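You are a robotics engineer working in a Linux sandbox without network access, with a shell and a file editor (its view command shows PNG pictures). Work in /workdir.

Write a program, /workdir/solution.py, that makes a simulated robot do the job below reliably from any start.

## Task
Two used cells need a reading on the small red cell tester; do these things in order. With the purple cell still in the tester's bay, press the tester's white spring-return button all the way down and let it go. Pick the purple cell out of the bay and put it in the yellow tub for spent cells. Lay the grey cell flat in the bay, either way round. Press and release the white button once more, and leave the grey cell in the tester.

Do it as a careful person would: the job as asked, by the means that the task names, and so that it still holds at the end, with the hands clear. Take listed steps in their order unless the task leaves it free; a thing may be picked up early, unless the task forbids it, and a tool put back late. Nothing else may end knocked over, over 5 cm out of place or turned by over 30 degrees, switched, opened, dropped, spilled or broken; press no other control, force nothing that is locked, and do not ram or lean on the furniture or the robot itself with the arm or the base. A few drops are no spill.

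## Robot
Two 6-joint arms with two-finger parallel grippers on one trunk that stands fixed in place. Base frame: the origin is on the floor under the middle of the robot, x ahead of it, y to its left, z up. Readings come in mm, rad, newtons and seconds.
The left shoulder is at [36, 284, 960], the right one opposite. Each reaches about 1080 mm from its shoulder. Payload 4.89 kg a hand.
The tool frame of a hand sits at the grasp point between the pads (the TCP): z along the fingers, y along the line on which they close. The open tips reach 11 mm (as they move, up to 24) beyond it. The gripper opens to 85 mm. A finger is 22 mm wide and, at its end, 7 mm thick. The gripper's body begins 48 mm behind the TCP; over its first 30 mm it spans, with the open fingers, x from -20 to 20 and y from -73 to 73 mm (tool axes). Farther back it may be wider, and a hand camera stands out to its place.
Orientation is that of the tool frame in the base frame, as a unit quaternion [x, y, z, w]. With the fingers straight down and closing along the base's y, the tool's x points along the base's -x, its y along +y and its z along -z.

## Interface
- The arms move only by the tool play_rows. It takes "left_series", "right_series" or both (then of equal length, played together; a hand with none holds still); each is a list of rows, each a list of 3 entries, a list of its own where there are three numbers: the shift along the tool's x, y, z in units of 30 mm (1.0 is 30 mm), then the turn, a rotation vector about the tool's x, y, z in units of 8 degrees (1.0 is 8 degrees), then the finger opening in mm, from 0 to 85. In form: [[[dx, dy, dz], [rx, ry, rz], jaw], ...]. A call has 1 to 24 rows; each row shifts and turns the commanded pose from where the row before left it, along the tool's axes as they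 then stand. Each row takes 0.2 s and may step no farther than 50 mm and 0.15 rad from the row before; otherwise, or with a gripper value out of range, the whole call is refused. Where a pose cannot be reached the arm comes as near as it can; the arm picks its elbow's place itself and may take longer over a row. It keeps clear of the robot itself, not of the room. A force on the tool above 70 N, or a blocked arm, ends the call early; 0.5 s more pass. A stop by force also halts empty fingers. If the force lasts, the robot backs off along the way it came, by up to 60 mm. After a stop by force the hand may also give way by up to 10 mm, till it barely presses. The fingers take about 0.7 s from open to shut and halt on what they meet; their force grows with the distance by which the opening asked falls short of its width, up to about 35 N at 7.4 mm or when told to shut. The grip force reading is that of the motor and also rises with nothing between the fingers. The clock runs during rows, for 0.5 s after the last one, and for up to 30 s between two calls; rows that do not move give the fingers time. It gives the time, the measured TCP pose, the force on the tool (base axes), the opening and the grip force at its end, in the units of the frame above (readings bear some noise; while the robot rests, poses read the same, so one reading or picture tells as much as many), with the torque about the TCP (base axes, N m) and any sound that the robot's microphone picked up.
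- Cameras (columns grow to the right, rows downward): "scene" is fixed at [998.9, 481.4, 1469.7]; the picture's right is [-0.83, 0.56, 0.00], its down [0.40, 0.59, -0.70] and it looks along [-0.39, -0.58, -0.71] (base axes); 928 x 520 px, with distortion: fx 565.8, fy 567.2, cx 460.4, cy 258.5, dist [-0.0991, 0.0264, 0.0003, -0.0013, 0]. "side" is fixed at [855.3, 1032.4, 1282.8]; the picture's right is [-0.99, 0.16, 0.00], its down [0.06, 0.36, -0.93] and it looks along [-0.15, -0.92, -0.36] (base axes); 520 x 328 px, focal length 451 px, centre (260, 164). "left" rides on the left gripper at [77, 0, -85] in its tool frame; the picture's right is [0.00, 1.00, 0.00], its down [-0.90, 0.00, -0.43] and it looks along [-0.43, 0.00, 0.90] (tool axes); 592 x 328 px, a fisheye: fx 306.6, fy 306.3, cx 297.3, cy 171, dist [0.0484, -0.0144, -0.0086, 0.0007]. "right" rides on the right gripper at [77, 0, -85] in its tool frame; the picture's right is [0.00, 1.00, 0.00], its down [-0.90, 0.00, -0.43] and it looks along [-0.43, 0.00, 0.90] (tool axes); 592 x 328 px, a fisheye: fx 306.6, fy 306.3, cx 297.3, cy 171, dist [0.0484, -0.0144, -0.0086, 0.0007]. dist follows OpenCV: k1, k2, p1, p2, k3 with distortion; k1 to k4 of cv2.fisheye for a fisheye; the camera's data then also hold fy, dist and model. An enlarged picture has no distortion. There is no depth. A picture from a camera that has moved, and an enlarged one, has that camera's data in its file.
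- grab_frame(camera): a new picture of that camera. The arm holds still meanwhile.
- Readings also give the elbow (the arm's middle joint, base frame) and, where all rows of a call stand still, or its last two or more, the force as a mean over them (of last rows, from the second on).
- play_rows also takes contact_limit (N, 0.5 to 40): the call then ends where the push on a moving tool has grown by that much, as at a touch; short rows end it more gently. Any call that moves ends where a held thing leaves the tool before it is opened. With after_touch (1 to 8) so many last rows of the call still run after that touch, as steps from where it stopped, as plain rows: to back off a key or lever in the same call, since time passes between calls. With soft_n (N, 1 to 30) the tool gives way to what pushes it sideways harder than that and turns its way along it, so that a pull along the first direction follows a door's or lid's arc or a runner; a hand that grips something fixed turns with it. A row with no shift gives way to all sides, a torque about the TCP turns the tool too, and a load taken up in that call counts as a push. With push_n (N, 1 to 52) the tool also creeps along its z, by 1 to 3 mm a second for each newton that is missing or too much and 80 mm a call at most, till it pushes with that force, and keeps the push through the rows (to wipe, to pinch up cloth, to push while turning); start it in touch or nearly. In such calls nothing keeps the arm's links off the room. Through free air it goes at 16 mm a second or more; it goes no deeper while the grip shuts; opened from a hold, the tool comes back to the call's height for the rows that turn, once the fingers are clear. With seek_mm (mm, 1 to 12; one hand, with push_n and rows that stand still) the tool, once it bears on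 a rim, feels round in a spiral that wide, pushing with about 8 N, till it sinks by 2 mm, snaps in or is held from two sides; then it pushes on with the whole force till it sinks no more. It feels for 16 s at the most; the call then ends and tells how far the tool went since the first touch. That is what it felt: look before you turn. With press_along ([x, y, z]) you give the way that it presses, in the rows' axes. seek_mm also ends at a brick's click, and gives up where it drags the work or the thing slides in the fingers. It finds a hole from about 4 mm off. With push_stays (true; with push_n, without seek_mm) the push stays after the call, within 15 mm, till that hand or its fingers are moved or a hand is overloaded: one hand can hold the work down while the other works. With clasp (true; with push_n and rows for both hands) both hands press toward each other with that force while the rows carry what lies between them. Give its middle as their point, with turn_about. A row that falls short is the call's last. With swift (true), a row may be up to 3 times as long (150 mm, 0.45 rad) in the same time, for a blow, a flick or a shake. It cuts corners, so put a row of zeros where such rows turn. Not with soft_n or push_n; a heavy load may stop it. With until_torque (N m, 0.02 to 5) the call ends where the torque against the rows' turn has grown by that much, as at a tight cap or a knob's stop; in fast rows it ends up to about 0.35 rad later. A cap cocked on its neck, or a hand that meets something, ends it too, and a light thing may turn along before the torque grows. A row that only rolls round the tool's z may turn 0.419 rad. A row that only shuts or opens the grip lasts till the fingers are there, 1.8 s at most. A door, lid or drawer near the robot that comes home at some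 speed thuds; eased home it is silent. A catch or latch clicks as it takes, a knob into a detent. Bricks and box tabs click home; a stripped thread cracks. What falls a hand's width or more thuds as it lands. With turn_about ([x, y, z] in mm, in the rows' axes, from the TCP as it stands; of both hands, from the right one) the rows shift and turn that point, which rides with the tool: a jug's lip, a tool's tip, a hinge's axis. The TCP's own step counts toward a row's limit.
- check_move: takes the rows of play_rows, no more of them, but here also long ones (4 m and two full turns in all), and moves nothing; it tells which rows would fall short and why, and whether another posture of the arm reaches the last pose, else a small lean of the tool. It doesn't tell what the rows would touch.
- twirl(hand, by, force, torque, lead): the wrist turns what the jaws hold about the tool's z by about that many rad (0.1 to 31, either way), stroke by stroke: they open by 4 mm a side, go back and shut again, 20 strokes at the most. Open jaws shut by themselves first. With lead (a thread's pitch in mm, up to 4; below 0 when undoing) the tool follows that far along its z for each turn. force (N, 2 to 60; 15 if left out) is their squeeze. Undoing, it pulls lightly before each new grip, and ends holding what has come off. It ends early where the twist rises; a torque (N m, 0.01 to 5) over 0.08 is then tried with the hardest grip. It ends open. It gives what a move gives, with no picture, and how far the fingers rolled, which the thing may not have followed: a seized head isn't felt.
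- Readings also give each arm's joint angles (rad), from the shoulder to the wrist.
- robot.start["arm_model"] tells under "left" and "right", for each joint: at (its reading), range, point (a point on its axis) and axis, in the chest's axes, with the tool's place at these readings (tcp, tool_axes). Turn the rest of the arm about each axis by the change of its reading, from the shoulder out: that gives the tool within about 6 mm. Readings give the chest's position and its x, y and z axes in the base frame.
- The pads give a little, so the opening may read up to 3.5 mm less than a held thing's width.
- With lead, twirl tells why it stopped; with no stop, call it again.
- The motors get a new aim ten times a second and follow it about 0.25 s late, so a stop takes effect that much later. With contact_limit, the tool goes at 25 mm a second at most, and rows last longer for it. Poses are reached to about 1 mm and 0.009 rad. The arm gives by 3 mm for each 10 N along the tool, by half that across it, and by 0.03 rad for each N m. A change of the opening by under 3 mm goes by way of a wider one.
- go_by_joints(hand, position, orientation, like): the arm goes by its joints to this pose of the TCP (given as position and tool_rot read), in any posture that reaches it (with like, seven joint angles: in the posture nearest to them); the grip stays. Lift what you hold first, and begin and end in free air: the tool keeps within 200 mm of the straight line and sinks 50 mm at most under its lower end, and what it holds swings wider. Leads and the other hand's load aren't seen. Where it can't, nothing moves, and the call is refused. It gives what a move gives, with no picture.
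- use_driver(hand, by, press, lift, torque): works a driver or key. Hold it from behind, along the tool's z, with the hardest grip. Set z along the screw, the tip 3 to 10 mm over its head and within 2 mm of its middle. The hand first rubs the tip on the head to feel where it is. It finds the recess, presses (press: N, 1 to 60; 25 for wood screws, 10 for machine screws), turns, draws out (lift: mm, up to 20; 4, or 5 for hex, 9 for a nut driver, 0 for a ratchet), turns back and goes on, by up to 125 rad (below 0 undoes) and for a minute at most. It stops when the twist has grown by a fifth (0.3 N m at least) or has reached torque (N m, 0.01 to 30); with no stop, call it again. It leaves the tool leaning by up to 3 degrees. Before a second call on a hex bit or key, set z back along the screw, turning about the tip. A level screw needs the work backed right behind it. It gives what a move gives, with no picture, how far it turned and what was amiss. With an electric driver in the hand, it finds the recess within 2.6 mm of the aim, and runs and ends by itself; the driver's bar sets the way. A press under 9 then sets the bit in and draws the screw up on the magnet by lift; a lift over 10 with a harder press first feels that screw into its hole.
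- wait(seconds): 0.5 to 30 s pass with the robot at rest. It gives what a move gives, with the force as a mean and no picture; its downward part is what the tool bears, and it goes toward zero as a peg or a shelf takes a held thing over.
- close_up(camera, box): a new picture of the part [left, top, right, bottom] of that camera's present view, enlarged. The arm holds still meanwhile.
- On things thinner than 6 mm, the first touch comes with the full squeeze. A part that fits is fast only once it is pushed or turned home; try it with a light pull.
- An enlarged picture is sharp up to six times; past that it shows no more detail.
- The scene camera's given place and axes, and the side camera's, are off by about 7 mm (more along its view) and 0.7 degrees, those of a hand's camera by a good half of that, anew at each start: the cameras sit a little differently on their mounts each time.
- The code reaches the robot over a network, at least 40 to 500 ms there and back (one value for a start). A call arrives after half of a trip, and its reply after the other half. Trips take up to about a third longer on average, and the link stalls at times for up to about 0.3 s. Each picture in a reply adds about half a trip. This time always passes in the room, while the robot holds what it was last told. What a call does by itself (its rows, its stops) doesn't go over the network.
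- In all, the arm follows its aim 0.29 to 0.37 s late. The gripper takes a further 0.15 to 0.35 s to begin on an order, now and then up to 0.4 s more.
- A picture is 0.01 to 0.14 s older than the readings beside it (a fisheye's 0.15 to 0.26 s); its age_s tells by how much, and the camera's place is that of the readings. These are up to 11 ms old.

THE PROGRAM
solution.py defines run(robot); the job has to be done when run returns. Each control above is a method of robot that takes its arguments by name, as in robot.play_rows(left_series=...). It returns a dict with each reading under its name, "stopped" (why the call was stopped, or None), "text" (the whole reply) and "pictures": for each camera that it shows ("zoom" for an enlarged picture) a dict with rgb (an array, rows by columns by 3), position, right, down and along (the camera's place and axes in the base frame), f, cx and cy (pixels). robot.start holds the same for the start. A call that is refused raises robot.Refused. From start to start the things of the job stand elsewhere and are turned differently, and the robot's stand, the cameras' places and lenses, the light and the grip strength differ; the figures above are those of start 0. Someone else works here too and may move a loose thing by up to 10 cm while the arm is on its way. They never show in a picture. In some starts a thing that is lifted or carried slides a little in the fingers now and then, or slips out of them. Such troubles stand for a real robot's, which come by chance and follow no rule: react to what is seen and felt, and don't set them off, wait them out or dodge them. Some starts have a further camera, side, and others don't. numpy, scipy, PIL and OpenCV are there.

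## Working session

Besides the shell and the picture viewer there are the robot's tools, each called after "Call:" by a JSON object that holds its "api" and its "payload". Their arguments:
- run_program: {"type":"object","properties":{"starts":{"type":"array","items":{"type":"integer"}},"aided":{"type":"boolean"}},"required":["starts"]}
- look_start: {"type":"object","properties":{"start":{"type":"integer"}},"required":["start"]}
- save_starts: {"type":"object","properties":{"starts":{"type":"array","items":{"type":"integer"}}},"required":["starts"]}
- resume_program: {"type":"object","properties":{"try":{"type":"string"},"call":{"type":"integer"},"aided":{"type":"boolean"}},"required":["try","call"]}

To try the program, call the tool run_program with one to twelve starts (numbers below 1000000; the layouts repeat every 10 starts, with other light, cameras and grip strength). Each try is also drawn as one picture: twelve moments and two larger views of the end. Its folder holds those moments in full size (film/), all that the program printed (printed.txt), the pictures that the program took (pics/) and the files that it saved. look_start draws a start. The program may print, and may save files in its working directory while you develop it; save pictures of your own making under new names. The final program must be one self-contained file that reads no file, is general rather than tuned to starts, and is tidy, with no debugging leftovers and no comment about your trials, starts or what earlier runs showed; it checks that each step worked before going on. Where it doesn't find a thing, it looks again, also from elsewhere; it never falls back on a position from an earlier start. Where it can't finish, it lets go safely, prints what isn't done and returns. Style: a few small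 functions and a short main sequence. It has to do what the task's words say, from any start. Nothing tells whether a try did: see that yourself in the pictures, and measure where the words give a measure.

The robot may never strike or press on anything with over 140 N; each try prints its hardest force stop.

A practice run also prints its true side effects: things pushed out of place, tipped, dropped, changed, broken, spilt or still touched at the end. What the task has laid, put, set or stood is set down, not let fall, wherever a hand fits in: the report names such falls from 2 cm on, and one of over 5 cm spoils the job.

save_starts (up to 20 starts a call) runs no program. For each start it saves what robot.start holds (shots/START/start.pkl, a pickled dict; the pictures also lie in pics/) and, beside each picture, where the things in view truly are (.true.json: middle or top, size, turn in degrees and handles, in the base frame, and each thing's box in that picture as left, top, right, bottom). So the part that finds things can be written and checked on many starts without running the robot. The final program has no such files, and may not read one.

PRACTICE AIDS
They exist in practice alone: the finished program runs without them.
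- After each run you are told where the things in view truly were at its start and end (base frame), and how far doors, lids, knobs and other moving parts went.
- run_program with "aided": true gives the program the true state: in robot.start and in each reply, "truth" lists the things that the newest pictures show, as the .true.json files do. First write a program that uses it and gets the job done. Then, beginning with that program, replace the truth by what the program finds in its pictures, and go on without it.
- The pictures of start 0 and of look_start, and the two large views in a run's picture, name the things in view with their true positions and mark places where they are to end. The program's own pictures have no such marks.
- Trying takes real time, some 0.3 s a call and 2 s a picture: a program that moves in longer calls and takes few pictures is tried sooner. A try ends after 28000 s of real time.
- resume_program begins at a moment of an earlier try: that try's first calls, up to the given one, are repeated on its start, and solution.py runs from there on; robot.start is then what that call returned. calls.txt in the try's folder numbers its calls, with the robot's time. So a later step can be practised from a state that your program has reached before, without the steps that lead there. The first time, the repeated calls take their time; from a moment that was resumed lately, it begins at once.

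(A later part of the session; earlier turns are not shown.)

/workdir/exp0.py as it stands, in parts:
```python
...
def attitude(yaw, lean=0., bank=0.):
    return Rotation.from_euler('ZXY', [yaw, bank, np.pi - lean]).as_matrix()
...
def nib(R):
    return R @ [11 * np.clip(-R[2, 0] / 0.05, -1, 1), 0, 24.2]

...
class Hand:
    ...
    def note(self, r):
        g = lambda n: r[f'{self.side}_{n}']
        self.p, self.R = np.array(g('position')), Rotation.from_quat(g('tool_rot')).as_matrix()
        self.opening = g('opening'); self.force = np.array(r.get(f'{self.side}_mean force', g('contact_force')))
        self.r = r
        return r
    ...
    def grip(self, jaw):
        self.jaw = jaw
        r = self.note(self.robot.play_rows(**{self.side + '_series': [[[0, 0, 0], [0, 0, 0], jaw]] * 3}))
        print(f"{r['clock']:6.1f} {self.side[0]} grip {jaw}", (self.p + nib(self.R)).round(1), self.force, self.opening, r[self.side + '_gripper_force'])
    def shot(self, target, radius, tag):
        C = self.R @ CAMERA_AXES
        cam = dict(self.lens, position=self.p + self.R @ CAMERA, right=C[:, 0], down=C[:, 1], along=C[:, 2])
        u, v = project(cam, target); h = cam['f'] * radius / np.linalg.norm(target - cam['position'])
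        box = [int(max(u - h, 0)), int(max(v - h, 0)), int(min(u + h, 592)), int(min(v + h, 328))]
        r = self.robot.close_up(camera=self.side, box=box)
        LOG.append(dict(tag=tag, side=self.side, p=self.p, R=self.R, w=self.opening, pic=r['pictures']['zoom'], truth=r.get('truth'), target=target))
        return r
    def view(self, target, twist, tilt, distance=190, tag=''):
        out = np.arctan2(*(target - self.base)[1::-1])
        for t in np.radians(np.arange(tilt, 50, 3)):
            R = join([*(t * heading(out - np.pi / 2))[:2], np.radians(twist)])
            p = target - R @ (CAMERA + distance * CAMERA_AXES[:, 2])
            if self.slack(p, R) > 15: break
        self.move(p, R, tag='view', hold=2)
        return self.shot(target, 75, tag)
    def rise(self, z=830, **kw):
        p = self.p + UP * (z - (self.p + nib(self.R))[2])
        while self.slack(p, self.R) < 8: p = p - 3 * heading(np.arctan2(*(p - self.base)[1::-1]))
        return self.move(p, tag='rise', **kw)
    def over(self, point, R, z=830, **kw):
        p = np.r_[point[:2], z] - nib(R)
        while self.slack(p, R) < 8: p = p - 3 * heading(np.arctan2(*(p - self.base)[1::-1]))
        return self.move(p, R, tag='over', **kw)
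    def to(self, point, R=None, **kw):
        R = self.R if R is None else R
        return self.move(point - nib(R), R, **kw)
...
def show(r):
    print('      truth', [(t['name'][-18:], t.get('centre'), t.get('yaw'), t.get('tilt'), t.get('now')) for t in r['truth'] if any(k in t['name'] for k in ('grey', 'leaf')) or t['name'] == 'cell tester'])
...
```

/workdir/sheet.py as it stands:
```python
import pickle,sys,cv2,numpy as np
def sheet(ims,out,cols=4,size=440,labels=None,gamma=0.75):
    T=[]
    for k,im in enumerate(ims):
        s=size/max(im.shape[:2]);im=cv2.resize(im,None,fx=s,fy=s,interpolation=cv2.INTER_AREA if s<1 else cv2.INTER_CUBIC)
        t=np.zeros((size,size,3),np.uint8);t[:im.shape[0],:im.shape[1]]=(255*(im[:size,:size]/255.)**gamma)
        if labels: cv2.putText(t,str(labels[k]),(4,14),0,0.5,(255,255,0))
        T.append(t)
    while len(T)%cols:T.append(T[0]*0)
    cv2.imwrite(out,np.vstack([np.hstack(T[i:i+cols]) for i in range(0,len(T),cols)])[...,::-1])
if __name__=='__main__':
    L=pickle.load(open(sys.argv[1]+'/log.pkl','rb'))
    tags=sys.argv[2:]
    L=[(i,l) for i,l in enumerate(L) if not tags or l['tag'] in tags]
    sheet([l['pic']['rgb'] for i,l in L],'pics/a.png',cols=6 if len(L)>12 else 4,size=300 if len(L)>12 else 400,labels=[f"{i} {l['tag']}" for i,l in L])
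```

```bash
cd /workdir; cat runs/007_start3/printed.txt | head -30; ls runs/007_start3 runs/007_start3/pics | head -60; cat exp0.py | sed -n 1,200p | grep -n "def " ; cat runs/006_start3/calls.txt | sed -n 50,66p
```

```text
 113.9 r           nib [969.6  -0.2 782.2] err [ 0.6 -0.2  0.2] F [ 0.3 -0.8 -0.1] w 14.0 slack 47  
 116.4 r           nib [967.2  -0.2 774.6] err [ 0.2 -0.2 -0.4] F [ 0.2 -0.6 -0.3] w 14.0 slack 49  
rel [0, 0, -2] [967.2  -0.1 773.9] F [-0.12 -0.26  2.12] [-0.02, -0.07, 0.01] None None
      truth [('grey alkaline cell', [966.0, 0.0, 777.0], 0.0, 14, None), ('contact leaf', [937.0, 0.0, 770.0], None, None, -0.0), ('cell tester', [950.0, 0.0, 763.0], -90.0, 0, None)]
rel [0, 0, -2] [967.1   0.3 772.9] F [ 0.01 -0.46  3.78] [0.0, -0.07, -0.03] None None
      truth [('grey alkaline cell', [966.0, 0.0, 776.0], 0.0, 17, None), ('contact leaf', [937.0, 0.0, 770.0], None, None, -0.0), ('cell tester', [950.0, 0.0, 763.0], -90.0, 0, None)]
rel [-1.2, 0, -0.4] [966.2   0.3 772.8] F [ 0.96 -0.41  4.16] [-0.01, 0.02, 0.0] None None
      truth [('grey alkaline cell', [965.0, 0.0, 776.0], 0.0, 17, None), ('contact leaf', [937.0, 0.0, 770.0], None, None, -0.0), ('cell tester', [950.0, 0.0, 763.0], -90.0, 0, None)]
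rel [-1.2, 0, -0.4] [965.5   0.5 772.7] F [ 0.81 -0.23  4.25] [0.0, 0.0, 0.03] None None
      truth [('grey alkaline cell', [964.0, 0.0, 776.0], 0.0, 16, None), ('contact leaf', [937.0, 0.0, 770.0], None, None, -0.0), ('cell tester', [950.0, 0.0, 763.0], -90.0, 0, None)]
rel [-1.2, 0, -0.4] [964.4  -0.1 772.4] F [1.81 0.27 5.49] [0.02, -0.02, 0.0] None None
      truth [('grey alkaline cell', [963.0, 0.0, 776.0], 0.0, 16, None), ('contact leaf', [937.0, 0.0, 770.0], None, None, -0.0), ('cell tester', [950.0, 0.0, 763.0], -90.0, 0, None)]
rel [-1.2, 0, -0.4] [963.6  -0.1 772.3] F [3.7  0.96 5.14] [0.0, -0.07, 0.02] None None
      truth [('grey alkaline cell', [963.0, 0.0, 776.0], 0.0, 16, None), ('contact leaf', [937.0, 0.0, 770.0], None, None, 0.4), ('cell tester', [950.0, 0.0, 763.0], -90.0, 0, None)]
rel [-1.2, 0, -0.4] [962.7  -0.1 772.5] F [ 3.45 -0.07  4.9 ] [0.02, -0.07, 0.05] None None
      truth [('grey alkaline cell', [962.0, 0.0, 776.0], 0.0, 16, None), ('contact leaf', [936.0, 0.0, 770.0], None, None, 0.6), ('cell tester', [949.0, 0.0, 763.0], -90.0, 0, None)]
rel [-1.2, 0, -0.4] [961.4  -0.3 771.9] F [ 2.89 -0.79  6.44] [-0.05, -0.01, 0.0] None None
      truth [('grey alkaline cell', [961.0, 0.0, 775.0], 0.0, 15, None), ('contact leaf', [935.0, 0.0, 770.0], None, None, 1.2), ('cell tester', [948.0, 0.0, 763.0], -90.0, 0, None)]
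rel [-1.2, 0, 0] [959.5  -0.4 769.3] F [ 1.79 -0.63  2.72] [-0.06, -0.01, 0.02] None None
      truth [('grey alkaline cell', [959.0, 0.0, 773.0], 0.0, 9, None), ('contact leaf', [932.0, 0.0, 770.0], None, None, 1.9), ('cell tester', [947.0, 0.0, 763.0], -90.0, 0, None)]
rel [-1.2, 0, 0] [958.5   0.3 768.5] F [ 2.55 -0.86  2.54] [-0.04, -0.02, 0.02] None None
      truth [('grey alkaline cell', [958.0, 0.0, 772.0], 0.0, 7, None), ('contact leaf', [931.0, 0.0, 770.0], None, None, 1.8), ('cell tester', [946.0, 0.0, 763.0], -90.0, 0, None)]
rel [-1.2, 0, 0] [956.4   0.6 768.2] F [ 1.02 -0.29  1.12] [-0.03, 0.02, -0.01] None None
      truth [('grey alkaline cell', [956.0, 0.0, 772.0], 0.0, 7, None), ('contact leaf', [929.0, 0.0, 770.0], None, None, 1.8), ('cell tester', [944.0, 0.0, 763.0], -90.0, 0, None)]
      truth [('grey alkaline cell', [956.0, 0.0, 772.0], 0.0, 7, None), ('contact leaf', [929.0, 0.0, 770.0], None, None, 1.8), ('cell tester', [944.0, 0.0, 763.0], -90.0, 0, None)]
runs/007_start3:
calls.txt
film
film.png
log.pkl
pics
printed.txt
solution.py

runs/007_start3/pics:
080_right.json
080_right.png
082_right.json
082_right.png
084_right.json
084_right.png
087_right.json
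087_right.png
089_right.json
089_right.png
091_right.json
091_right.png
093_right.json
093_right.png
096_right.json
096_right.png
098_right.json
098_right.png
100_right.json
100_right.png
102_right.json
102_right.png
103_zoom.json
103_zoom.png
12:def spin(v): return Rotation.from_rotvec(v).as_matrix()
13:def heading(yaw): return np.array([np.cos(yaw), np.sin(yaw), 0.])
14:def attitude(yaw, lean=0., bank=0.):
16:def split(R):
21:def join(a): return spin([a[0], a[1], 0]) @ spin(a[2] * UP) @ FLIP
22:def nib(R):
25:def project(pic, P):
37:    def __init__(self, robot, side):
44:    def note(self, r):
50:    def slack(self, p, R):
55:    def move(self, p, R=None, jaw=None, step=30., hold=0, tag='', **options):
69:    def grip(self, jaw):
73:    def shot(self, target, radius, tag):
81:    def view(self, target, twist, tilt, distance=190, tag=''):
89:    def rise(self, z=830, **kw):
93:    def over(self, point, R, z=830, **kw):
97:    def to(self, point, R=None, **kw):
100:    def fits(self, point, R):
104:def truth(robot, r=None):
109:def show(r):
111:def scene(robot, tag, target=None):
121:def press(hand, point, tag, yaw=0., limit=6):
128:def grasp(hand, c, yaw, lean, bank, depth=4.):
140:def run(robot):
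50 102.4 s play_rows
51 102.6 s close_up
52 105.3 s play_rows
53 107.3 s play_rows
54 109.1 s play_rows
55 109.3 s close_up
56 110.6 s play_rows
57 112.6 s play_rows
58 114.2 s play_rows
59 114.4 s close_up
60 117.1 s play_rows
61 117.3 s close_up
62 121.4 s play_rows
63 121.6 s close_up
64 124.7 s play_rows
65 124.9 s close_up
66 126.8 s play_rows
```

View /workdir/start0/pics/000_scene.png

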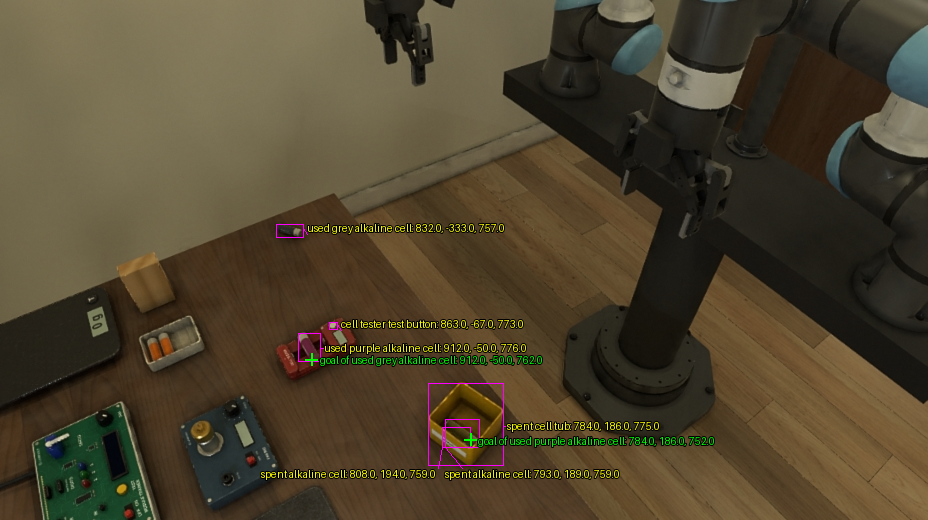

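```bash
cd /workdir; python3 sheet.py runs/008_start0; cat runs/007_start3/solution.py | sed -n '/^def job/,$p'
```

```text
def job(robot):
    H = Hand(robot,'right'); H.jaw=0
    bay=np.array([962.,0,762]); lean=np.radians(25)
    def rel(d,**kw):
        H.rel=np.array(d,float)
        n=int(np.linalg.norm(d)/0.7)+1
        rows=[[(H.R.T@np.array(d)/n/30).tolist(),[0,0,0],H.jaw]]*n+[[[0,0,0],[0,0,0],H.jaw]]*3
        r=H.note(robot.play_rows(right_series=rows,**kw))
        print('rel',d,(H.p+nib(H.R)).round(1),'F',H.force,r['right_wrist_torque'],r['stopped'],r.get('heard'))
        show(robot.grab_frame(camera='right'))
    R=attitude(0,lean+np.radians(14))
    H.to(bay+[7,0,20],R,step=3)
    H.to(bay+[5,0,13],R,step=1)
    rel([0,0,-2]);rel([0,0,-2])
    for i in range(6):
        rel([-1.2,0,-0.4])
    for i in range(3):
        rel([-1.2,0,0])
    show(H.shot(bay + [-10, 0, 10], 50, 'sunk'))
```

View /workdir/pics/a.png

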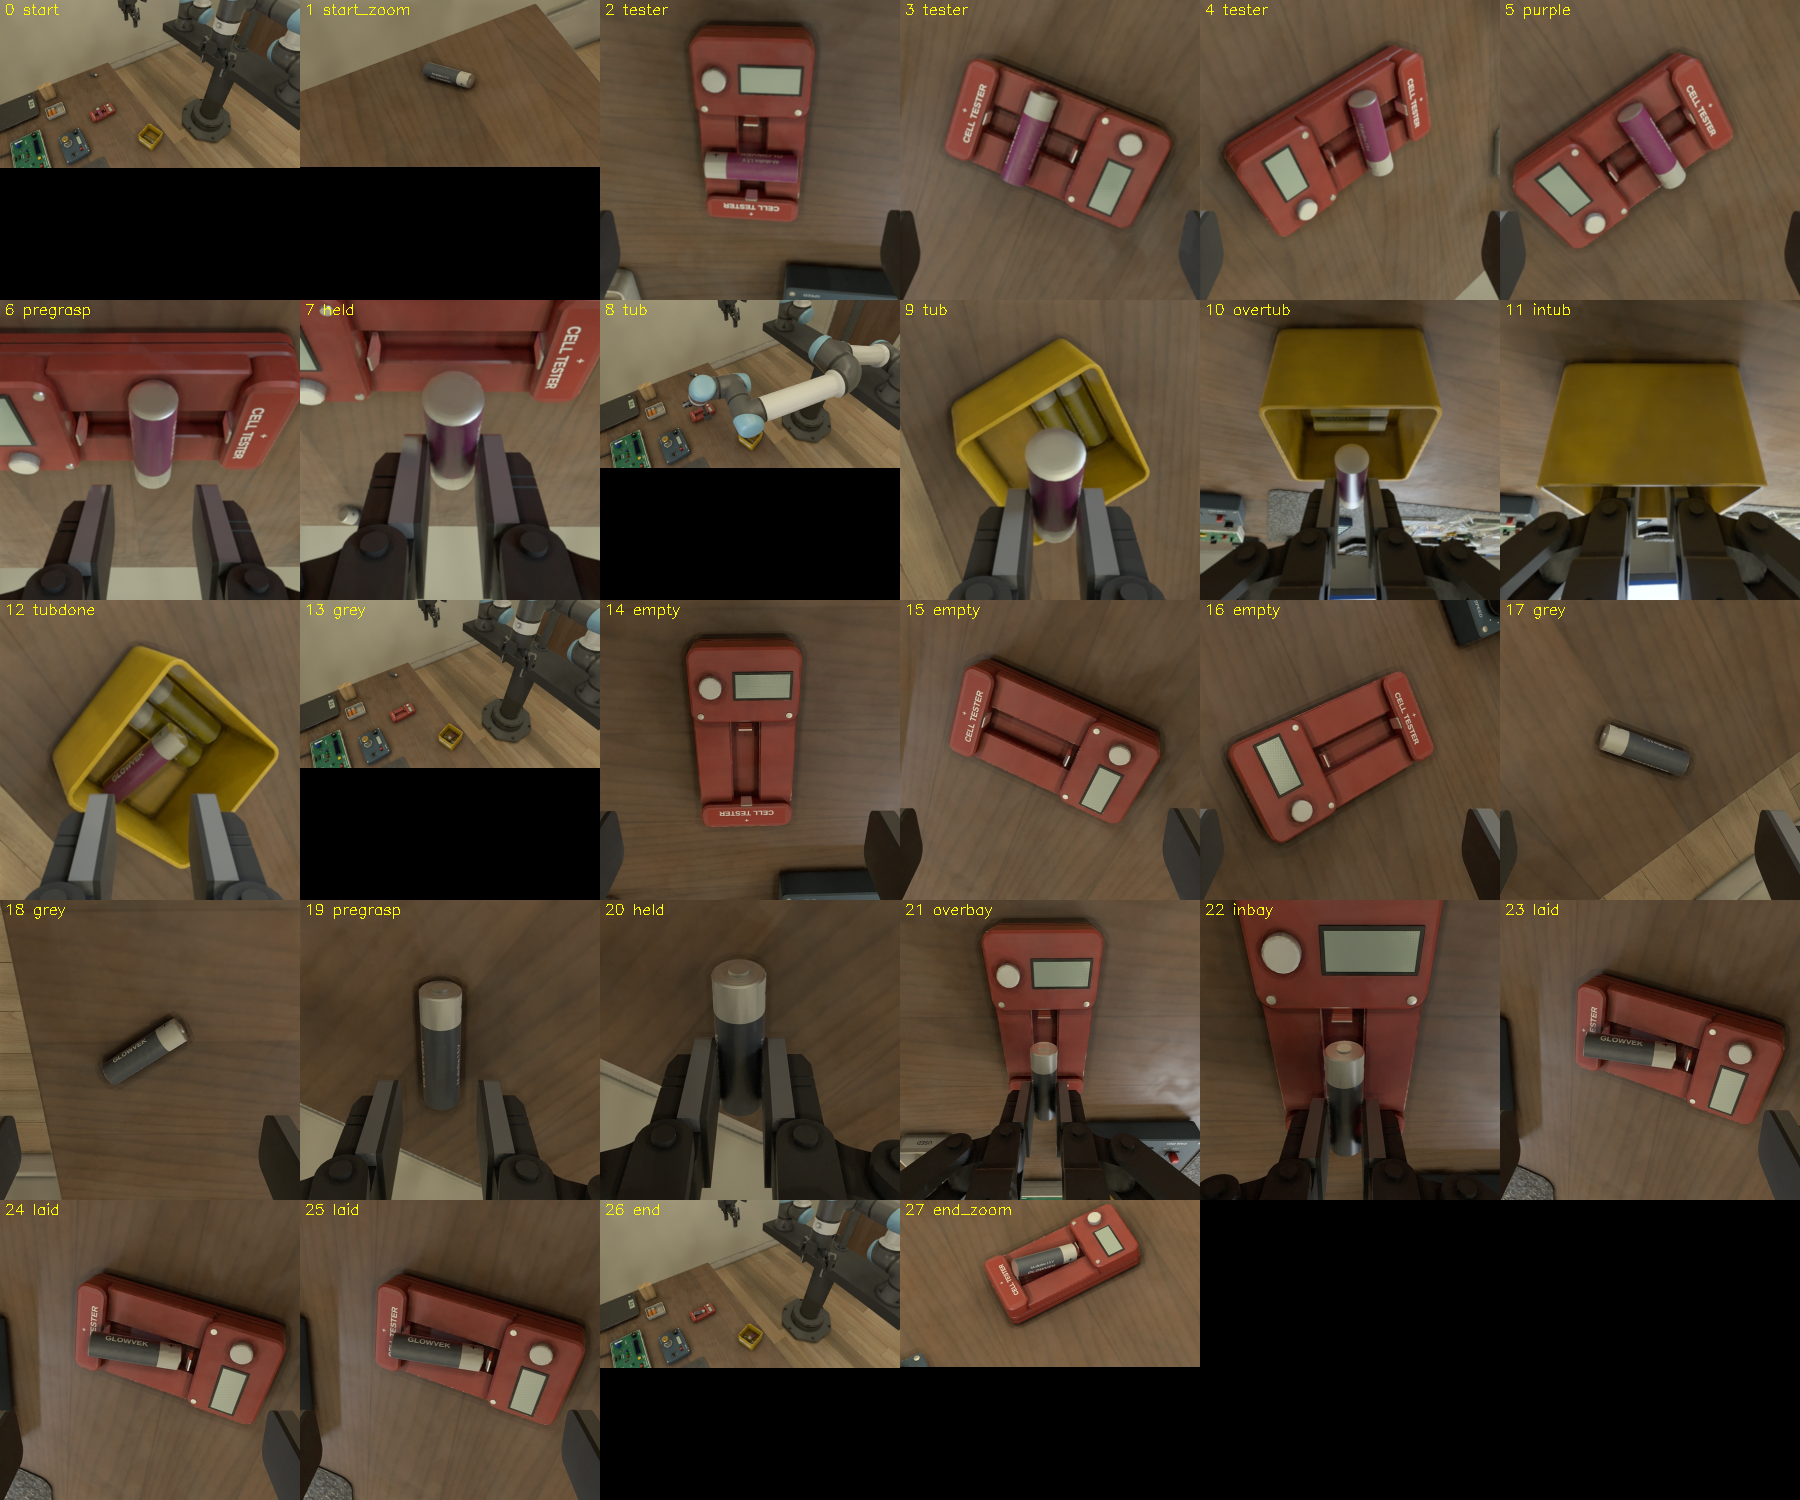

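```bash
cd /workdir; tail -32 runs/006_start3/printed.txt | cut -c1-220; echo; tail -30 runs/005_start0/printed.txt | cut -c1-220
```

```text
 105.3 r down      nib [829.6 -82.8 753.8] err [0.7 0.2 0.3] F [-0.2 -0.2 -0.1] w 25.8 slack 153  
 107.3 r grip 0 [829.6 -82.9 753.8] [-0.03 -0.08  0.  ] 14.2 37.9
 109.1 r lift      nib [828.1 -83.  778. ] err [-1.1 -0.1 -0.5] F [-0.2  0.2 -0.3] w 14.2 slack 152  
      truth [('tester test button', [913.0, -17.0, 773.0], None, None, -0.0), ('rple alkaline cell', [814.0, 203.0, 767.0], -15.0, 31, None), ('grey alkaline cell', [828.0, -83.0, 781.0], -21.0, 2, None), ('cell tester',
 110.6 r rise      nib [828.5 -83.  830.6] err [0.4 0.  0.6] F [ 0.   0.3 -0.2] w 14.2 slack 151  
 112.6 r over      nib [961.2   0.  829.2] err [-0.6  0.  -0.7] F [ 0.4 -0.5 -0.3] w 14.2 slack 43  
 114.2 r bay       nib [9.697e+02 1.000e-01 7.917e+02] err [ 0.7  0.2 -0.3] F [ 0.1 -0.5 -0.5] w 14.2 slack 38  
      truth [('tester test button', [913.0, -17.0, 773.0], None, None, -0.0), ('rple alkaline cell', [814.0, 203.0, 767.0], -15.0, 31, None), ('grey alkaline cell', [969.0, 0.0, 795.0], 0.0, 10, None), ('contact leaf', [
 117.1 r bay       nib [9.694e+02 4.000e-01 7.759e+02] err [0.4 0.5 0.9] F [-1.2 -0.3  0.2] w 14.2 slack 38  
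      truth [('tester test button', [913.0, -17.0, 773.0], None, None, -0.0), ('rple alkaline cell', [814.0, 203.0, 767.0], -15.0, 31, None), ('grey alkaline cell', [969.0, 0.0, 779.0], 0.0, 10, None), ('contact leaf', [
 121.4 r leaf      nib [9.547e+02 8.000e-01 7.748e+02] err [ 0.8  0.8 -0.2] F [ 0.7 -1.6  0.2] w 14.2 slack 51  
      truth [('tester test button', [904.0, -17.0, 773.0], None, None, -0.0), ('rple alkaline cell', [814.0, 203.0, 767.0], -15.0, 31, None), ('grey alkaline cell', [954.0, 1.0, 778.0], 0.0, 10, None), ('contact leaf', [
 124.7 r level     nib [9.541e+02 8.000e-01 7.738e+02] err [ 0.1 -0.2  3.1] F [0.7 1.4 5.3] w 14.2 slack 22  
      truth [('tester test button', [904.0, -17.0, 773.0], None, None, -0.0), ('rple alkaline cell', [814.0, 203.0, 767.0], -15.0, 31, None), ('grey alkaline cell', [954.0, 1.0, 777.0], 0.0, 12, None), ('contact leaf', [
 126.8 r sink      nib [9.539e+02 5.000e-01 7.730e+02] err [ 0.1 -0.4  7.3] F [0.6 0.3 1.8] w 14.2 slack 22 stopped in row 6 (right hand): the force on the tool changed by as much as  
      truth [('tester test button', [904.0, -17.0, 773.0], None, None, -0.0), ('rple alkaline cell', [814.0, 203.0, 767.0], -15.0, 31, None), ('grey alkaline cell', [954.0, 0.0, 776.0], 0.0, 15, None), ('contact leaf', [
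 128.9 r grip 24 [9.539e+02 6.000e-01 7.731e+02] [ 0.18 -0.09  0.31] 24.1 0.1
 130.9 r rise      nib [9.541e+02 4.000e-01 8.291e+02] err [ 0.2 -0.2 -0.9] F [-0.2 -0.5  0.6] w 24.1 slack 19  
 135.6 r view      nib [945.8 -19.9 832.4] err [-0.6 -0.   0.8] F [ 0.  -0.   0.1] w 24.1 slack 34  
      truth [('tester test button', [904.0, -17.0, 773.0], None, None, -0.0), ('rple alkaline cell', [814.0, 203.0, 767.0], -15.0, 31, None), ('grey alkaline cell', [954.0, 1.0, 776.0], 0.0, 16, None), ('contact leaf', [
 140.1 r over      nib [961.7  -0.  829.4] err [-0.2  0.1 -0.6] F [-1.  -0.3  0.5] w 0.0 slack 12  
 141.9 r seat      nib [ 9.624e+02 -2.000e-01  7.847e+02] err [ 0.5 -0.1  1.7] F [-1.  -0.9  3. ] w 0.0 slack 15  
 144.0 r seat      nib [9.624e+02 2.000e-01 7.848e+02] err [ 0.4  0.3 15.8] F [-0.5  0.4  0.8] w 0.0 slack 15 stopped in row 7 (right hand): the force on the tool changed by as much as  
 145.2 r rise      nib [ 9.621e+02 -3.000e-01  8.291e+02] err [-0.3 -0.5 -0.9] F [ 0.  -0.3  0. ] w 0.0 slack 12  
 149.8 r view      nib [940.8 -15.1 830.7] err [ 0.2 -0.4  0.2] F [ 0.1 -0.1  0.1] w 85.3 slack 31  
      truth [('tester test button', [904.0, -17.0, 773.0], None, None, -0.0), ('rple alkaline cell', [814.0, 203.0, 767.0], -15.0, 31, None), ('grey alkaline cell', [954.0, 1.0, 776.0], 0.0, 16, None), ('contact leaf', [
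 154.3 r over      nib [913.2 -16.5 830.1] err [0.2 0.5 0.1] F [-0.5  1.   0.3] w 0.0 slack 26  
 156.1 r button    nib [912.6 -17.6 782.5] err [-0.4 -0.7 -0.5] F [0.  0.6 1.2] w 0.0 slack 31  
 159.3 r button    nib [912.9 -16.2 772.5] err [-0.1  1.   3.5] F [-0.6 -0.3  5.1] w 0.0 slack 32  
 160.6 r rise      nib [913.1 -16.  826.5] err [ 0.2  0.2 -3.5] F [-0.2  0.9 -0.3] w 0.0 slack 24  
 164.6 r           nib [ 526.8 -185.1 1013.1] err [-1.5  0.7 -0.9] F [ 0.1  0.1 -0.6] w 85.0 slack 300  
      truth [('tester test button', [904.0, -17.0, 773.0], None, None, -0.0), ('rple alkaline cell', [814.0, 203.0, 767.0], -15.0, 31, None), ('grey alkaline cell', [954.0, 1.0, 776.0], 0.0, 16, None)]

    [(' test button', [863.0, -67.0, 771.0], 2.5), ('lkaline cell', [912.0, -50.0, 776.0], None), ('l tester bay', None, None), ('cell tester', [900.0, -50.0, 763.0], None)]
clock: 73.3
left_position: [522.8, 201.1, 1051.1]
left_tool_rot: [0.0, 1.0, 0.0, 0.0]
left_contact_force: [0.3, 1.3, -0.7]
left_mean force: [0.06, 0.1, -0.16]
left_wrist_torque: [0.01, -0.02, -0.01]
left_opening: 85.1
left_gripper_force: 0.0
left_joint angles: [0.176, 0.031, 0.0, 1.775, 1.806, 1.571, 0.176]
left_elbow: [72.0, 412.9, 1387.9]
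right_position: [864.3, -67.1, 800.3]
right_tool_rot: [0.002, 0.984, -0.001, 0.176]
right_contact_force: [-0.9, -0.6, 7.1]
right_mean force: [-0.71, -0.16, 7.43]
right_wrist_torque: [0.0, 0.03, -0.02]
right_opening: 0.1
right_gripper_force: 25.0
right_joint angles: [0.288, 1.0, 0.0, 1.094, 2.435, 1.672, 0.276]
right_elbow: [399.5, -313.5, 1191.3]
chest position: [-0.1, 0.1, 960.1]
chest axes: [[1.0, 0.0, 0.0002], [0.0, 1.0, 0.0], [-0.0002, 0.0, 1.0]]
rel [0, 0, 20] 2 {} moved [-1.1  0.1 15.6] [863.2 -67.  815.9] [0.002, 0.984, -0.001, 0.175] [ 0.5  0.3 -0.5]  74.9
    [(' test button', [863.0, -67.0, 773.0], -0.0), ('lkaline cell', [912.0, -50.0, 776.0], None), ('l tester bay', None, None), ('cell tester', [900.0, -50.0, 763.0], None)]
go [827.1 -50.  826.4] -> [827.2 -50.2 826.4] rot err [-0.19 -0.19 -0.27]  [0.0, 0.3, 0.1] None 0.1 elb 1.201 76.3 []
go [827.1 -50.  786.4] -> [827.1 -49.8 792. ] rot err [-0.04  0.51  0.23]  [-3.1, -2.0, 11.0] None 0.1 elb 1.215 78.0 []
rel [14, 0, 0] 14 {'contact_limit': 4} moved [0.1 0.  0.1] [827.2 -49.8 792.1] [0.003, 0.984, -0.001, 0.178] [0.6 0.1 0.8] stopped in row 3 ( 79.2
    [(' test button', [863.0, -67.0, 773.0], -0.0), ('lkaline cell', [912.0, -50.0, 776.0], None), ('l tester bay', None, None), ('cell tester', [900.0, -50.0, 763.0], None)]
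rel [-10, 0, 20] 2 {} moved [-11.2  -1.   19. ] [816.  -50.8 811.1] [0.003, 0.984, -0.001, 0.178] [ 0.1 -0.4 -0.1]  80.7
    [(' test button', [863.0, -67.0, 773.0], -0.0), ('lkaline cell', [912.0, -50.0, 776.0], None), ('l tester bay', None, None), ('cell tester', [900.0, -50.0, 763.0], None)]
```

```bash
cd /workdir; grep -n "overbay\| bay \|lay " runs/008_start0/printed.txt | cut -c1-200; grep -n "grey" runs/008_start0/printed.txt | cut -c1-200 | head -30; cat runs/008_start0/calls.txt | sed -n 52,66p
```

```text
47: 119.2 r bay       nib [917.6 -50.4 791.3] err [-1.4 -0.5 -0.7] F [ 0.5 -0.3 -0.4] w 13.9 slack 39  
49: 120.5 r bay       nib [919.2 -50.1 784. ] err [ 0.6 -0.1 -0. ] F [ 0.6 -0.3 -0.4] w 13.9 slack 40  
50: 123.3 r lay       nib [920.4 -49.3 776.3] err [1.7 0.7 6.3] F [-0.7  1.   9.2] w 13.9 slack 41  
1:      truth grey a [832.0, -333.0, 757.0] 126.0 0 | purple [912.0, -50.0, 776.0] -90.0 0
13:      truth tester [900.0, -50.0, 763.0] -90.0 0 | ct lea [887.0, -50.0, 770.0]  -0.0 | grey a [832.0, -333.0, 757.0] 126.0 0 | purple [912.0, -50.0, 776.0] -90.0 0
17:      truth tester [900.0, -50.0, 763.0] -90.0 0 | ct lea [887.0, -50.0, 770.0]  -0.0 | grey a [832.0, -333.0, 757.0] 126.0 0 | purple [912.0, -51.0, 799.0] -90.0 0
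19:      truth tester [900.0, -50.0, 763.0] -90.0 0 | ct lea [887.0, -50.0, 770.0]  -0.0 | grey a [832.0, -333.0, 757.0] 126.0 0 | purple [911.0, -52.0, 834.0] -90.0 0
23:      truth tester [900.0, -50.0, 763.0] -90.0 0 | grey a [832.0, -333.0, 757.0] 126.0 0 | purple [787.0, 187.0, 814.0] 18.0 0
25:      truth tester [900.0, -50.0, 763.0] -90.0 0 | grey a [832.0, -333.0, 757.0] 126.0 0 | purple [786.0, 187.0, 773.0] 18.0 0
29:      truth tester [900.0, -50.0, 763.0] -90.0 0 | grey a [832.0, -333.0, 757.0] 126.0 0 | purple [775.0, 183.0, 767.0] 18.0 20
31:      truth grey a [832.0, -333.0, 757.0] 126.0 0 | purple [775.0, 183.0, 767.0] 18.0 20
37:grey [-54.  10.   0.]
40:      truth tester [900.0, -50.0, 763.0] -90.0 0 | grey a [832.0, -333.0, 757.0] 126.0 0 | purple [775.0, 183.0, 767.0] 18.0 20
44:      truth tester [900.0, -50.0, 763.0] -90.0 0 | grey a [833.0, -333.0, 783.0] 125.0 1 | purple [775.0, 183.0, 767.0] 18.0 20
48:      truth tester [900.0, -50.0, 763.0] -90.0 0 | ct lea [887.0, -50.0, 770.0]  -0.0 | grey a [917.0, -50.0, 796.0] 180.0 5 | purple [775.0, 183.0, 767.0] 18.0 20
51:      truth tester [900.0, -50.0, 763.0] -90.0 0 | ct lea [887.0, -50.0, 770.0]  -0.0 | grey a [920.0, -49.0, 781.0] -180.0 6 | purple [775.0, 183.0, 767.0] 18.0 20
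55:      truth tester [900.0, -50.0, 763.0] -90.0 0 | ct lea [887.0, -50.0, 770.0]  -0.0 | grey a [919.0, -49.0, 777.0] 180.0 18 | purple [775.0, 183.0, 767.0] 18.0 20
60:      truth tester [900.0, -50.0, 763.0] -90.0 0 | ct lea [887.0, -50.0, 770.0]  -0.0 | grey a [919.0, -49.0, 777.0] 180.0 18 | purple [775.0, 183.0, 767.0] 18.0 20
62:      truth tester [900.0, -50.0, 763.0] -90.0 0 | ct lea [887.0, -50.0, 770.0]  -0.0 | grey a [919.0, -49.0, 776.0] 180.0 18 | purple [775.0, 183.0, 767.0] 18.0 20
64:      truth tester [900.0, -50.0, 763.0] -90.0 0 | ct lea [887.0, -50.0, 770.0]  -0.0 | grey a [918.0, -50.0, 776.0] 180.0 18 | purple [775.0, 183.0, 767.0] 18.0 20
66:      truth tester [900.0, -50.0, 763.0] -90.0 0 | ct lea [887.0, -50.0, 770.0]  -0.0 | grey a [918.0, -50.0, 776.0] 180.0 18 | purple [775.0, 183.0, 767.0] 18.0 20
68:      truth tester [900.0, -50.0, 763.0] -90.0 0 | ct lea [887.0, -50.0, 770.0]  -0.0 | grey a [917.0, -50.0, 776.0] 180.0 17 | purple [775.0, 183.0, 767.0] 18.0 20
70:      truth tester [900.0, -50.0, 763.0] -90.0 0 | ct lea [887.0, -50.0, 770.0]  -0.0 | grey a [917.0, -50.0, 776.0] 180.0 17 | purple [775.0, 183.0, 767.0] 18.0 20
72:      truth tester [900.0, -50.0, 763.0] -90.0 0 | ct lea [887.0, -50.0, 770.0]  -0.0 | grey a [917.0, -50.0, 776.0] 180.0 17 | purple [775.0, 183.0, 767.0] 18.0 20
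74:      truth tester [900.0, -50.0, 763.0] -90.0 0 | ct lea [887.0, -50.0, 770.0]  -0.0 | grey a [917.0, -50.0, 776.0] 180.0 17 | purple [775.0, 183.0, 767.0] 18.0 20
78:      truth tester [900.0, -50.0, 763.0] -90.0 0 | ct lea [887.0, -50.0, 770.0]  -0.0 | grey a [917.0, -50.0, 776.0] 180.0 17 | purple [775.0, 183.0, 767.0] 18.0 20
83:      truth tester [900.0, -50.0, 763.0] -90.0 0 | ct lea [887.0, -50.0, 770.0]  -0.0 | grey a [917.0, -50.0, 776.0] 180.0 17 | purple [775.0, 183.0, 767.0] 18.0 20
85:      truth tester [900.0, -50.0, 763.0] -90.0 0 | ct lea [887.0, -50.0, 770.0]  -0.0 | grey a [916.0, -50.0, 776.0] 180.0 17 | purple [775.0, 183.0, 767.0] 18.0 20
87:      truth tester [900.0, -50.0, 763.0] -90.0 0 | ct lea [887.0, -50.0, 770.0]  -0.0 | grey a [916.0, -49.0, 776.0] 180.0 17 | purple [775.0, 183.0, 767.0] 18.0 20
89:      truth tester [900.0, -50.0, 763.0] -90.0 0 | ct lea [887.0, -50.0, 770.0]  -0.0 | grey a [916.0, -49.0, 776.0] 180.0 17 | purple [775.0, 183.0, 767.0] 18.0 20
91:      truth tester [900.0, -50.0, 763.0] -90.0 0 | ct lea [887.0, -50.0, 770.0]  -0.0 | grey a [915.0, -49.0, 776.0] 180.0 17 | purple [775.0, 183.0, 767.0] 18.0 20
93:      truth tester [900.0, -50.0, 763.0] -90.0 0 | ct lea [887.0, -50.0, 770.0]  -0.0 | grey a [915.0, -49.0, 776.0] 180.0 17 | purple [775.0, 183.0, 767.0] 18.0 20
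95:      truth tester [900.0, -50.0, 763.0] -90.0 0 | ct lea [887.0, -50.0, 770.0]  -0.0 | grey a [915.0, -49.0, 776.0] 180.0 17 | purple [775.0, 183.0, 767.0] 18.0 20
52 107.0 s close_up
53 109.7 s play_rows
54 111.6 s play_rows
55 113.2 s play_rows
56 113.4 s close_up
57 114.7 s play_rows
58 117.5 s play_rows
59 119.2 s play_rows
60 119.3 s close_up
61 120.5 s play_rows
62 123.3 s play_rows
63 123.5 s close_up
64 126.2 s play_rows
65 128.3 s play_rows
66 132.5 s play_rows
```

```bash
cd /workdir; cat exp0.py > solution.py; cat >> solution.py <<'EOF'

def job(robot):
    H = Hand(robot,'right'); H.jaw=0
    near = H.p[1] < -25
    bay=np.array([912.,-50,762]) if near else np.array([962.,0,762]); lean=np.radians(10 if near else 25)
    def rel(d,step=0.7,**kw):
        n=int(np.linalg.norm(d)/step)+1
        rows=[[(H.R.T@np.array(d)/n/30).tolist(),[0,0,0],H.jaw]]*n+[[[0,0,0],[0,0,0],H.jaw]]*3
        r=H.note(robot.play_rows(right_series=rows,**kw))
        print('rel',d,(H.p+nib(H.R)).round(1),'F',H.force,r['right_wrist_torque'],H.opening,r['stopped'],r.get('heard'))
        show(robot.grab_frame(camera='right'))
    R=attitude(0,lean+np.radians(14))
    H.to(bay+[7,0,20],R,step=3)
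    H.to(bay+[7,0,13],R,step=1)
    for i in range(6):
        rel([0,0,-3])
        if H.force[2]>10: break
    z0=(H.p+nib(H.R))[2]
    for i in range(10):
        rel([-2,0,0])
        if (H.p+nib(H.R))[2]<z0-2: break
    show(H.shot(bay + [-10, 0, 10], 50, 'sunk'))
    H.to(H.p+nib(H.R), step=1, hold=2)
    H.grip(24)
    H.rise(step=10)
    show(H.view(bay + [0, 0, 11], 100, 20, tag='laid'))
    R=attitude(0,lean+np.radians(5))
    H.over(bay+[5,0,0],R,jaw=0)
    H.to(bay+[5,0,26],R,step=10)
    H.to(bay+[5,0,8],R,step=1.2,contact_limit=12)
    H.rise()
    H.jaw=85
    show(H.view(bay + [0, 0, 11], 100, 20, tag='seated'))
EOF
grep -n "def show" -A2 solution.py
```

```text
109:def show(r):
110-    print('      truth', [(t['name'][-18:], t.get('centre'), t.get('yaw'), t.get('tilt'), t.get('now')) for t in r['truth'] if any(k in t['name'] for k in ('grey', 'leaf')) or t['name'] == 'cell tester'])
111-def scene(robot, tag, target=None):
```

Call:
{"api": "resume_program", "payload": {"try": "runs/008_start0", "call": 59, "aided": true}}

```text
start 0: the program ran to its end; ended at 166 s after 28 calls; force stops 0; side effects: none; picture: runs/009_start0/film.png
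truly, at the start (base frame, mm): cell tester test button middle [863.0, -67.0, 773.0], slid to -0.0 (shut 0.0, open 2.0); used purple alkaline cell middle [912.0, -50.0, 776.0], turned -90.0 degrees; spent cell tub top [784.0, 186.0, 752.0], turned 108.0 degrees; used grey alkaline cell middle [832.0, -333.0, 757.0], turned 126.0 degrees; cell tester bay top [912.0, -50.0, 762.0], turned -90.0 degrees; spent cell tub middle [784.0, 186.0, 775.0], turned 108.0 degrees; spent alkaline cell middle [793.0, 189.0, 759.0], turned 108.0 degrees; spent alkaline cell middle [808.0, 194.0, 759.0], turned 108.0 degrees
truly, at the end (base frame, mm): cell tester test button middle [862.0, -67.0, 773.0], slid to -0.0 (shut 0.0, open 2.0); used purple alkaline cell middle [775.0, 184.0, 767.0], turned 18.0 degrees; spent cell tub top [784.0, 186.0, 752.0], turned 108.0 degrees; used grey alkaline cell middle [912.0, -50.0, 769.0], turned 180.0 degrees; cell tester bay top [911.0, -50.0, 762.0], turned -90.0 degrees; contact leaf middle [886.0, -50.0, 770.0], slid to 0.9 (shut 0.0, open 3.0); cell tester middle [899.0, -50.0, 763.0], turned -90.0 degrees; speed knob middle [1045.0, -6.0, 782.0], turned to 0.0 degrees (shut 0.0, open 270.0); fan rig shaft middle [1088.0, 26.0, 821.0], turned to 0.0 degrees (shut 0.0, open 360.0); fan rig middle [1070.0, 40.0, 783.0], turned -90.0 degrees; fan rig switch middle [1049.0, 80.0, 779.0], slid to 0.0 (shut 0.0, open 8.0); tray of used cells middle [1090.0, -185.0, 761.0], turned -90.0 degrees; rechargeable cell middle [1099.0, -185.0, 759.0], turned -90.0 degrees; rechargeable cell middle [1117.0, -185.0, 759.0], turned -90.0 degrees; spent cell tub middle [784.0, 186.0, 775.0], turned 108.0 degrees; spent alkaline cell middle [808.0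, 194.0, 759.0], turned 108.0 degrees
truly, parts that move: cell tester test button slides from 0 (shut) to 2 (open) mm: -0 at the start, -0 to 2.3 on the way, -0 at the end; speed knob turns from 0 (shut) to 270 (open) degrees: 0 at the start, 0 to 0 on the way, 0 at the end; fan rig shaft turns from 0 (shut) to 360 (open) degrees: 0 at the start, 0 to 0 on the way, 0 at the end; fan rig switch slides from 0 (shut) to 8 (open) mm: 0 at the start, 0 to 0 on the way, 0 at the end; parts scale tare button slides from 0 (shut) to 2 (open) mm: -0 at the start, -0 to -0 on the way, -0 at the end; top pedestal drawer slides from 0 (shut) to 455 (open) mm: 0 at the start, 0 to 0 on the way, 0 at the end; contact leaf slides from 0 (shut) to 3 (open) mm: -0 at the start, -0 to 1.3 on the way, 0.9 at the end
02] 13.9 None None
      truth [('grey alkaline cell', [918.0, -50.0, 777.0], -180.0, 15, None), ('cell tester', [900.0, -50.0, 763.0], -90.0, 0, None), ('contact leaf', [888.0, -50.0, 770.0], None, None, -0.0)]
rel [-2, 0, 0] [916.9 -49.4 771.6] F [ 0.33 -0.68  9.31] [-0.05, -0.19, -0.03] 13.9 None None
      truth [('grey alkaline cell', [916.0, -49.0, 776.0], 180.0, 16, None), ('contact leaf', [888.0, -50.0, 770.0], None, None, -0.0), ('cell tester', [900.0, -50.0, 763.0], -90.0, 0, None)]
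rel [-2, 0, 0] [915.  -49.7 771. ] F [0.58 0.36 6.93] [0.03, -0.2, -0.01] 13.9 None None
      truth [('grey alkaline cell', [914.0, -50.0, 776.0], 180.0, 16, None), ('contact leaf', [888.0, -50.0, 770.0], None, None, 0.0), ('cell tester', [900.0, -50.0, 763.0], -90.0, 0, None)]
rel [-2, 0, 0] [912.9 -49.6 770.2] F [ 3.3  -0.23  6.01] [0.01, 0.01, 0.0] 13.9 None None
      truth [('grey alkaline cell', [912.0, -50.0, 775.0], -180.0, 15, None), ('contact leaf', [886.0, -50.0, 770.0], None, None, 1.2), ('cell tester', [899.0, -50.0, 763.0], -90.0, 0, None)]
      truth [('grey alkaline cell', [912.0, -50.0, 775.0], -180.0, 15, None), ('contact leaf', [886.0, -50.0, 770.0], None, None, 1.2), ('cell tester', [899.0, -50.0, 763.0], -90.0, 0, None)]
 140.9 r           nib [912.8 -49.6 770.1] err [-0.1  0.  -0.1] F [ 3.4 -0.1  5.4] w 13.9 slack 80  
 143.6 r grip 24 [912.8 -49.6 770.1] [-0.04 -0.11  0.32] 24.0 0.0
 145.6 r rise      nib [911.5 -48.9 825.3] err [-1.3  0.7 -4.7] F [-0.2 -0.3  0. ] w 24.0 slack 76  
 149.8 r view      nib [895.8 -74.5 832.1] err [ 0.6 -0.5  1.3] F [ 0.1  0.2 -0.2] w 24.0 slack 101  
      truth [('grey alkaline cell', [912.0, -50.0, 775.0], -180.0, 15, None), ('contact leaf', [886.0, -50.0, 770.0], None, None, 0.9), ('cell tester', [899.0, -50.0, 763.0], -90.0, 0, None)]
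 154.0 r over      nib [916.9 -50.  830.6] err [-0.2  0.1  0.6] F [-0.2  0.3 -0.3] w 0.0 slack 37  
 155.8 r           nib [917.4 -49.6 789.1] err [0.4 0.3 1.1] F [-0.3  0.4  0.9] w 0.0 slack 41  
 159.8 r           nib [917.1 -49.5 775.3] err [0.1 0.5 5.3] F [ 0.3 -0.1  7.9] w 0.0 slack 43  
 161.1 r rise      nib [916.6 -50.4 827.4] err [-0.5 -0.8 -2.6] F [-0.8  0.5  0.4] w 0.0 slack 36  
 165.4 r view      nib [895.6 -72.9 827.7] err [ 0.3  1.1 -3.1] F [-0.1  0.  -0.2] w 85.3 slack 101  
      truth [('grey alkaline cell', [912.0, -50.0, 769.0], 180.0, 1, None), ('contact leaf', [886.0, -50.0, 770.0], None, None, 0.9), ('cell tester', [899.0, -50.0, 763.0], -90.0, 0, None)]
```

Call:
{"api": "resume_program", "payload": {"try": "runs/006_start3", "call": 58, "aided": true}}

```text
start 3: the program ran to its end; ended at 162 s after 30 calls; force stops 0; side effects: none; picture: runs/010_start3/film.png
truly, at the start (base frame, mm): cell tester test button middle [913.0, -17.0, 773.0], slid to -0.0 (shut 0.0, open 2.0); used purple alkaline cell middle [962.0, 0.0, 776.0], turned -90.0 degrees; spent cell tub top [805.0, 203.0, 752.0], turned -103.0 degrees; used grey alkaline cell middle [829.0, -83.0, 757.0], turned -21.0 degrees; cell tester bay top [962.0, 0.0, 762.0], turned -90.0 degrees; spent alkaline cell middle [781.0, 208.0, 759.0], turned -103.0 degrees; spent cell tub middle [805.0, 203.0, 775.0], turned -103.0 degrees; spent alkaline cell middle [796.0, 205.0, 759.0], turned -103.0 degrees
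truly, at the end (base frame, mm): cell tester test button middle [912.0, -17.0, 773.0], slid to -0.0 (shut 0.0, open 2.0); used purple alkaline cell middle [814.0, 202.0, 767.0], turned -14.0 degrees; spent cell tub top [805.0, 203.0, 752.0], turned -103.0 degrees; used grey alkaline cell middle [961.0, -1.0, 769.0], turned 0.0 degrees; cell tester bay top [961.0, 0.0, 762.0], turned -90.0 degrees; contact leaf middle [935.0, 0.0, 770.0], slid to 0.9 (shut 0.0, open 3.0); cell tester middle [949.0, 0.0, 763.0], turned -90.0 degrees; speed knob middle [1095.0, 44.0, 782.0], turned to 0.0 degrees (shut 0.0, open 270.0); fan rig shaft middle [1138.0, 76.0, 821.0], turned to 0.0 degrees (shut 0.0, open 360.0); fan rig middle [1120.0, 90.0, 783.0], turned -90.0 degrees; fan rig switch middle [1099.0, 130.0, 779.0], slid to 0.0 (shut 0.0, open 8.0); tray of used cells middle [1140.0, -135.0, 761.0], turned -90.0 degrees; rechargeable cell middle [1149.0, -135.0, 759.0], turned -90.0 degrees; spent cell tub middle [805.0, 203.0, 775.0], turned -103.0 degrees; rechargeable cell middle [1167.0, -135.0, 759.0], turned -90.0 degrees; spent alkaline cell middle [796.0, 205.0, 759.0], turned -103.0 degrees
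truly, parts that move: cell tester test button slides from 0 (shut) to 2 (open) mm: -0 at the start, -0 to -0 on the way, -0 at the end; contact leaf slides from 0 (shut) to 3 (open) mm: -0 at the start, -0 to 1.8 on the way, 0.9 at the end; speed knob turns from 0 (shut) to 270 (open) degrees: 0 at the start, 0 to 0 on the way, 0 at the end; fan rig shaft turns from 0 (shut) to 360 (open) degrees: 0 at the start, 0 to 0 on the way, 0 at the end; fan rig switch slides from 0 (shut) to 8 (open) mm: 0 at the start, 0 to 0 on the way, 0 at the end; top pedestal drawer slides from 0 (shut) to 455 (open) mm: 0 at the start, 0 to 0 on the way, 0 at the end

rel [-2, 0, 0] [967.3  -0.2 772.7] F [ 1.81  0.38 10.74] [0.02, -0.06, 0.0] 14.0 None None
      truth [('grey alkaline cell', [966.0, 0.0, 776.0], 0.0, 17, None), ('contact leaf', [938.0, 0.0, 770.0], None, None, -0.0), ('cell tester', [950.0, 0.0, 763.0], -90.0, 0, None)]
rel [-2, 0, 0] [965.7  -0.1 772.4] F [ 2.17 -0.44 10.81] [-0.04, -0.07, 0.03] 14.0 None None
      truth [('grey alkaline cell', [965.0, 0.0, 776.0], 0.0, 17, None), ('contact leaf', [937.0, 0.0, 770.0], None, None, -0.0), ('cell tester', [950.0, 0.0, 763.0], -90.0, 0, None)]
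rel [-2, 0, 0] [964.3   0.  772.4] F [4.19 0.03 8.98] [0.02, -0.07, 0.05] 14.0 None None
      truth [('grey alkaline cell', [963.0, 0.0, 776.0], 0.0, 16, None), ('contact leaf', [937.0, 0.0, 770.0], None, None, 0.2), ('cell tester', [950.0, 0.0, 763.0], -90.0, 0, None)]
rel [-2, 0, 0] [961.4  -0.6 768.3] F [3.52 0.4  4.15] [-0.03, -0.07, -0.01] 14.0 None None
      truth [('grey alkaline cell', [960.0, -1.0, 772.0], 0.0, 7, None), ('contact leaf', [934.0, 0.0, 770.0], None, None, 1.8), ('cell tester', [949.0, 0.0, 763.0], -90.0, 0, None)]
      truth [('grey alkaline cell', [960.0, -1.0, 772.0], 0.0, 7, None), ('contact leaf', [934.0, 0.0, 770.0], None, None, 1.8), ('cell tester', [949.0, 0.0, 763.0], -90.0, 0, None)]
 137.6 r           nib [961.4  -0.6 768.3] err [0. 0. 0.] F [3.  0.7 4.1] w 14.0 slack 55  
 139.9 r grip 24 [961.4  -0.6 768.3] [0.33 0.1  0.05] 24.1 0.1
 142.1 r rise      nib [960.4  -0.1 825.7] err [-1.   0.5 -4.3] F [-0.3 -0.1  0.5] w 24.1 slack 56  
 146.3 r view      nib [945.1 -24.4 830.8] err [-0.3  0.2  0.1] F [-0.1  0.2  0. ] w 24.1 slack 35  
      truth [('grey alkaline cell', [961.0, -1.0, 772.0], 0.0, 7, None), ('contact leaf', [935.0, 0.0, 770.0], None, None, 1.5), ('cell tester', [949.0, 0.0, 763.0], -90.0, 0, None)]
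 150.5 r over      nib [967.6   0.8 830.8] err [0.6 0.6 0.8] F [-0.2  0.1  1.1] w 0.1 slack 24  
 152.3 r           nib [967.   -0.6 788. ] err [-0.  -0.4  0. ] F [0.  1.1 0.1] w 0.1 slack 26  
 156.3 r           nib [967.   -0.8 775.3] err [-0.  -0.7  5.3] F [-1.3 -1.4  8. ] w 0.1 slack 26  
 157.6 r rise      nib [966.6  -1.2 823.9] err [-0.2 -0.4 -6.1] F [ 0.1 -0.3 -0.6] w 0.1 slack 24  
 161.8 r view      nib [945.4 -24.6 830.2] err [-0.1 -0.2 -0.5] F [ 0.1 -0.   0.1] w 85.2 slack 35  
      truth [('grey alkaline cell', [961.0, -1.0, 769.0], 0.0, 0, None), ('contact leaf', [935.0, 0.0, 770.0], None, None, 0.9), ('cell tester', [949.0, 0.0, 763.0], -90.0, 0, None)]
```

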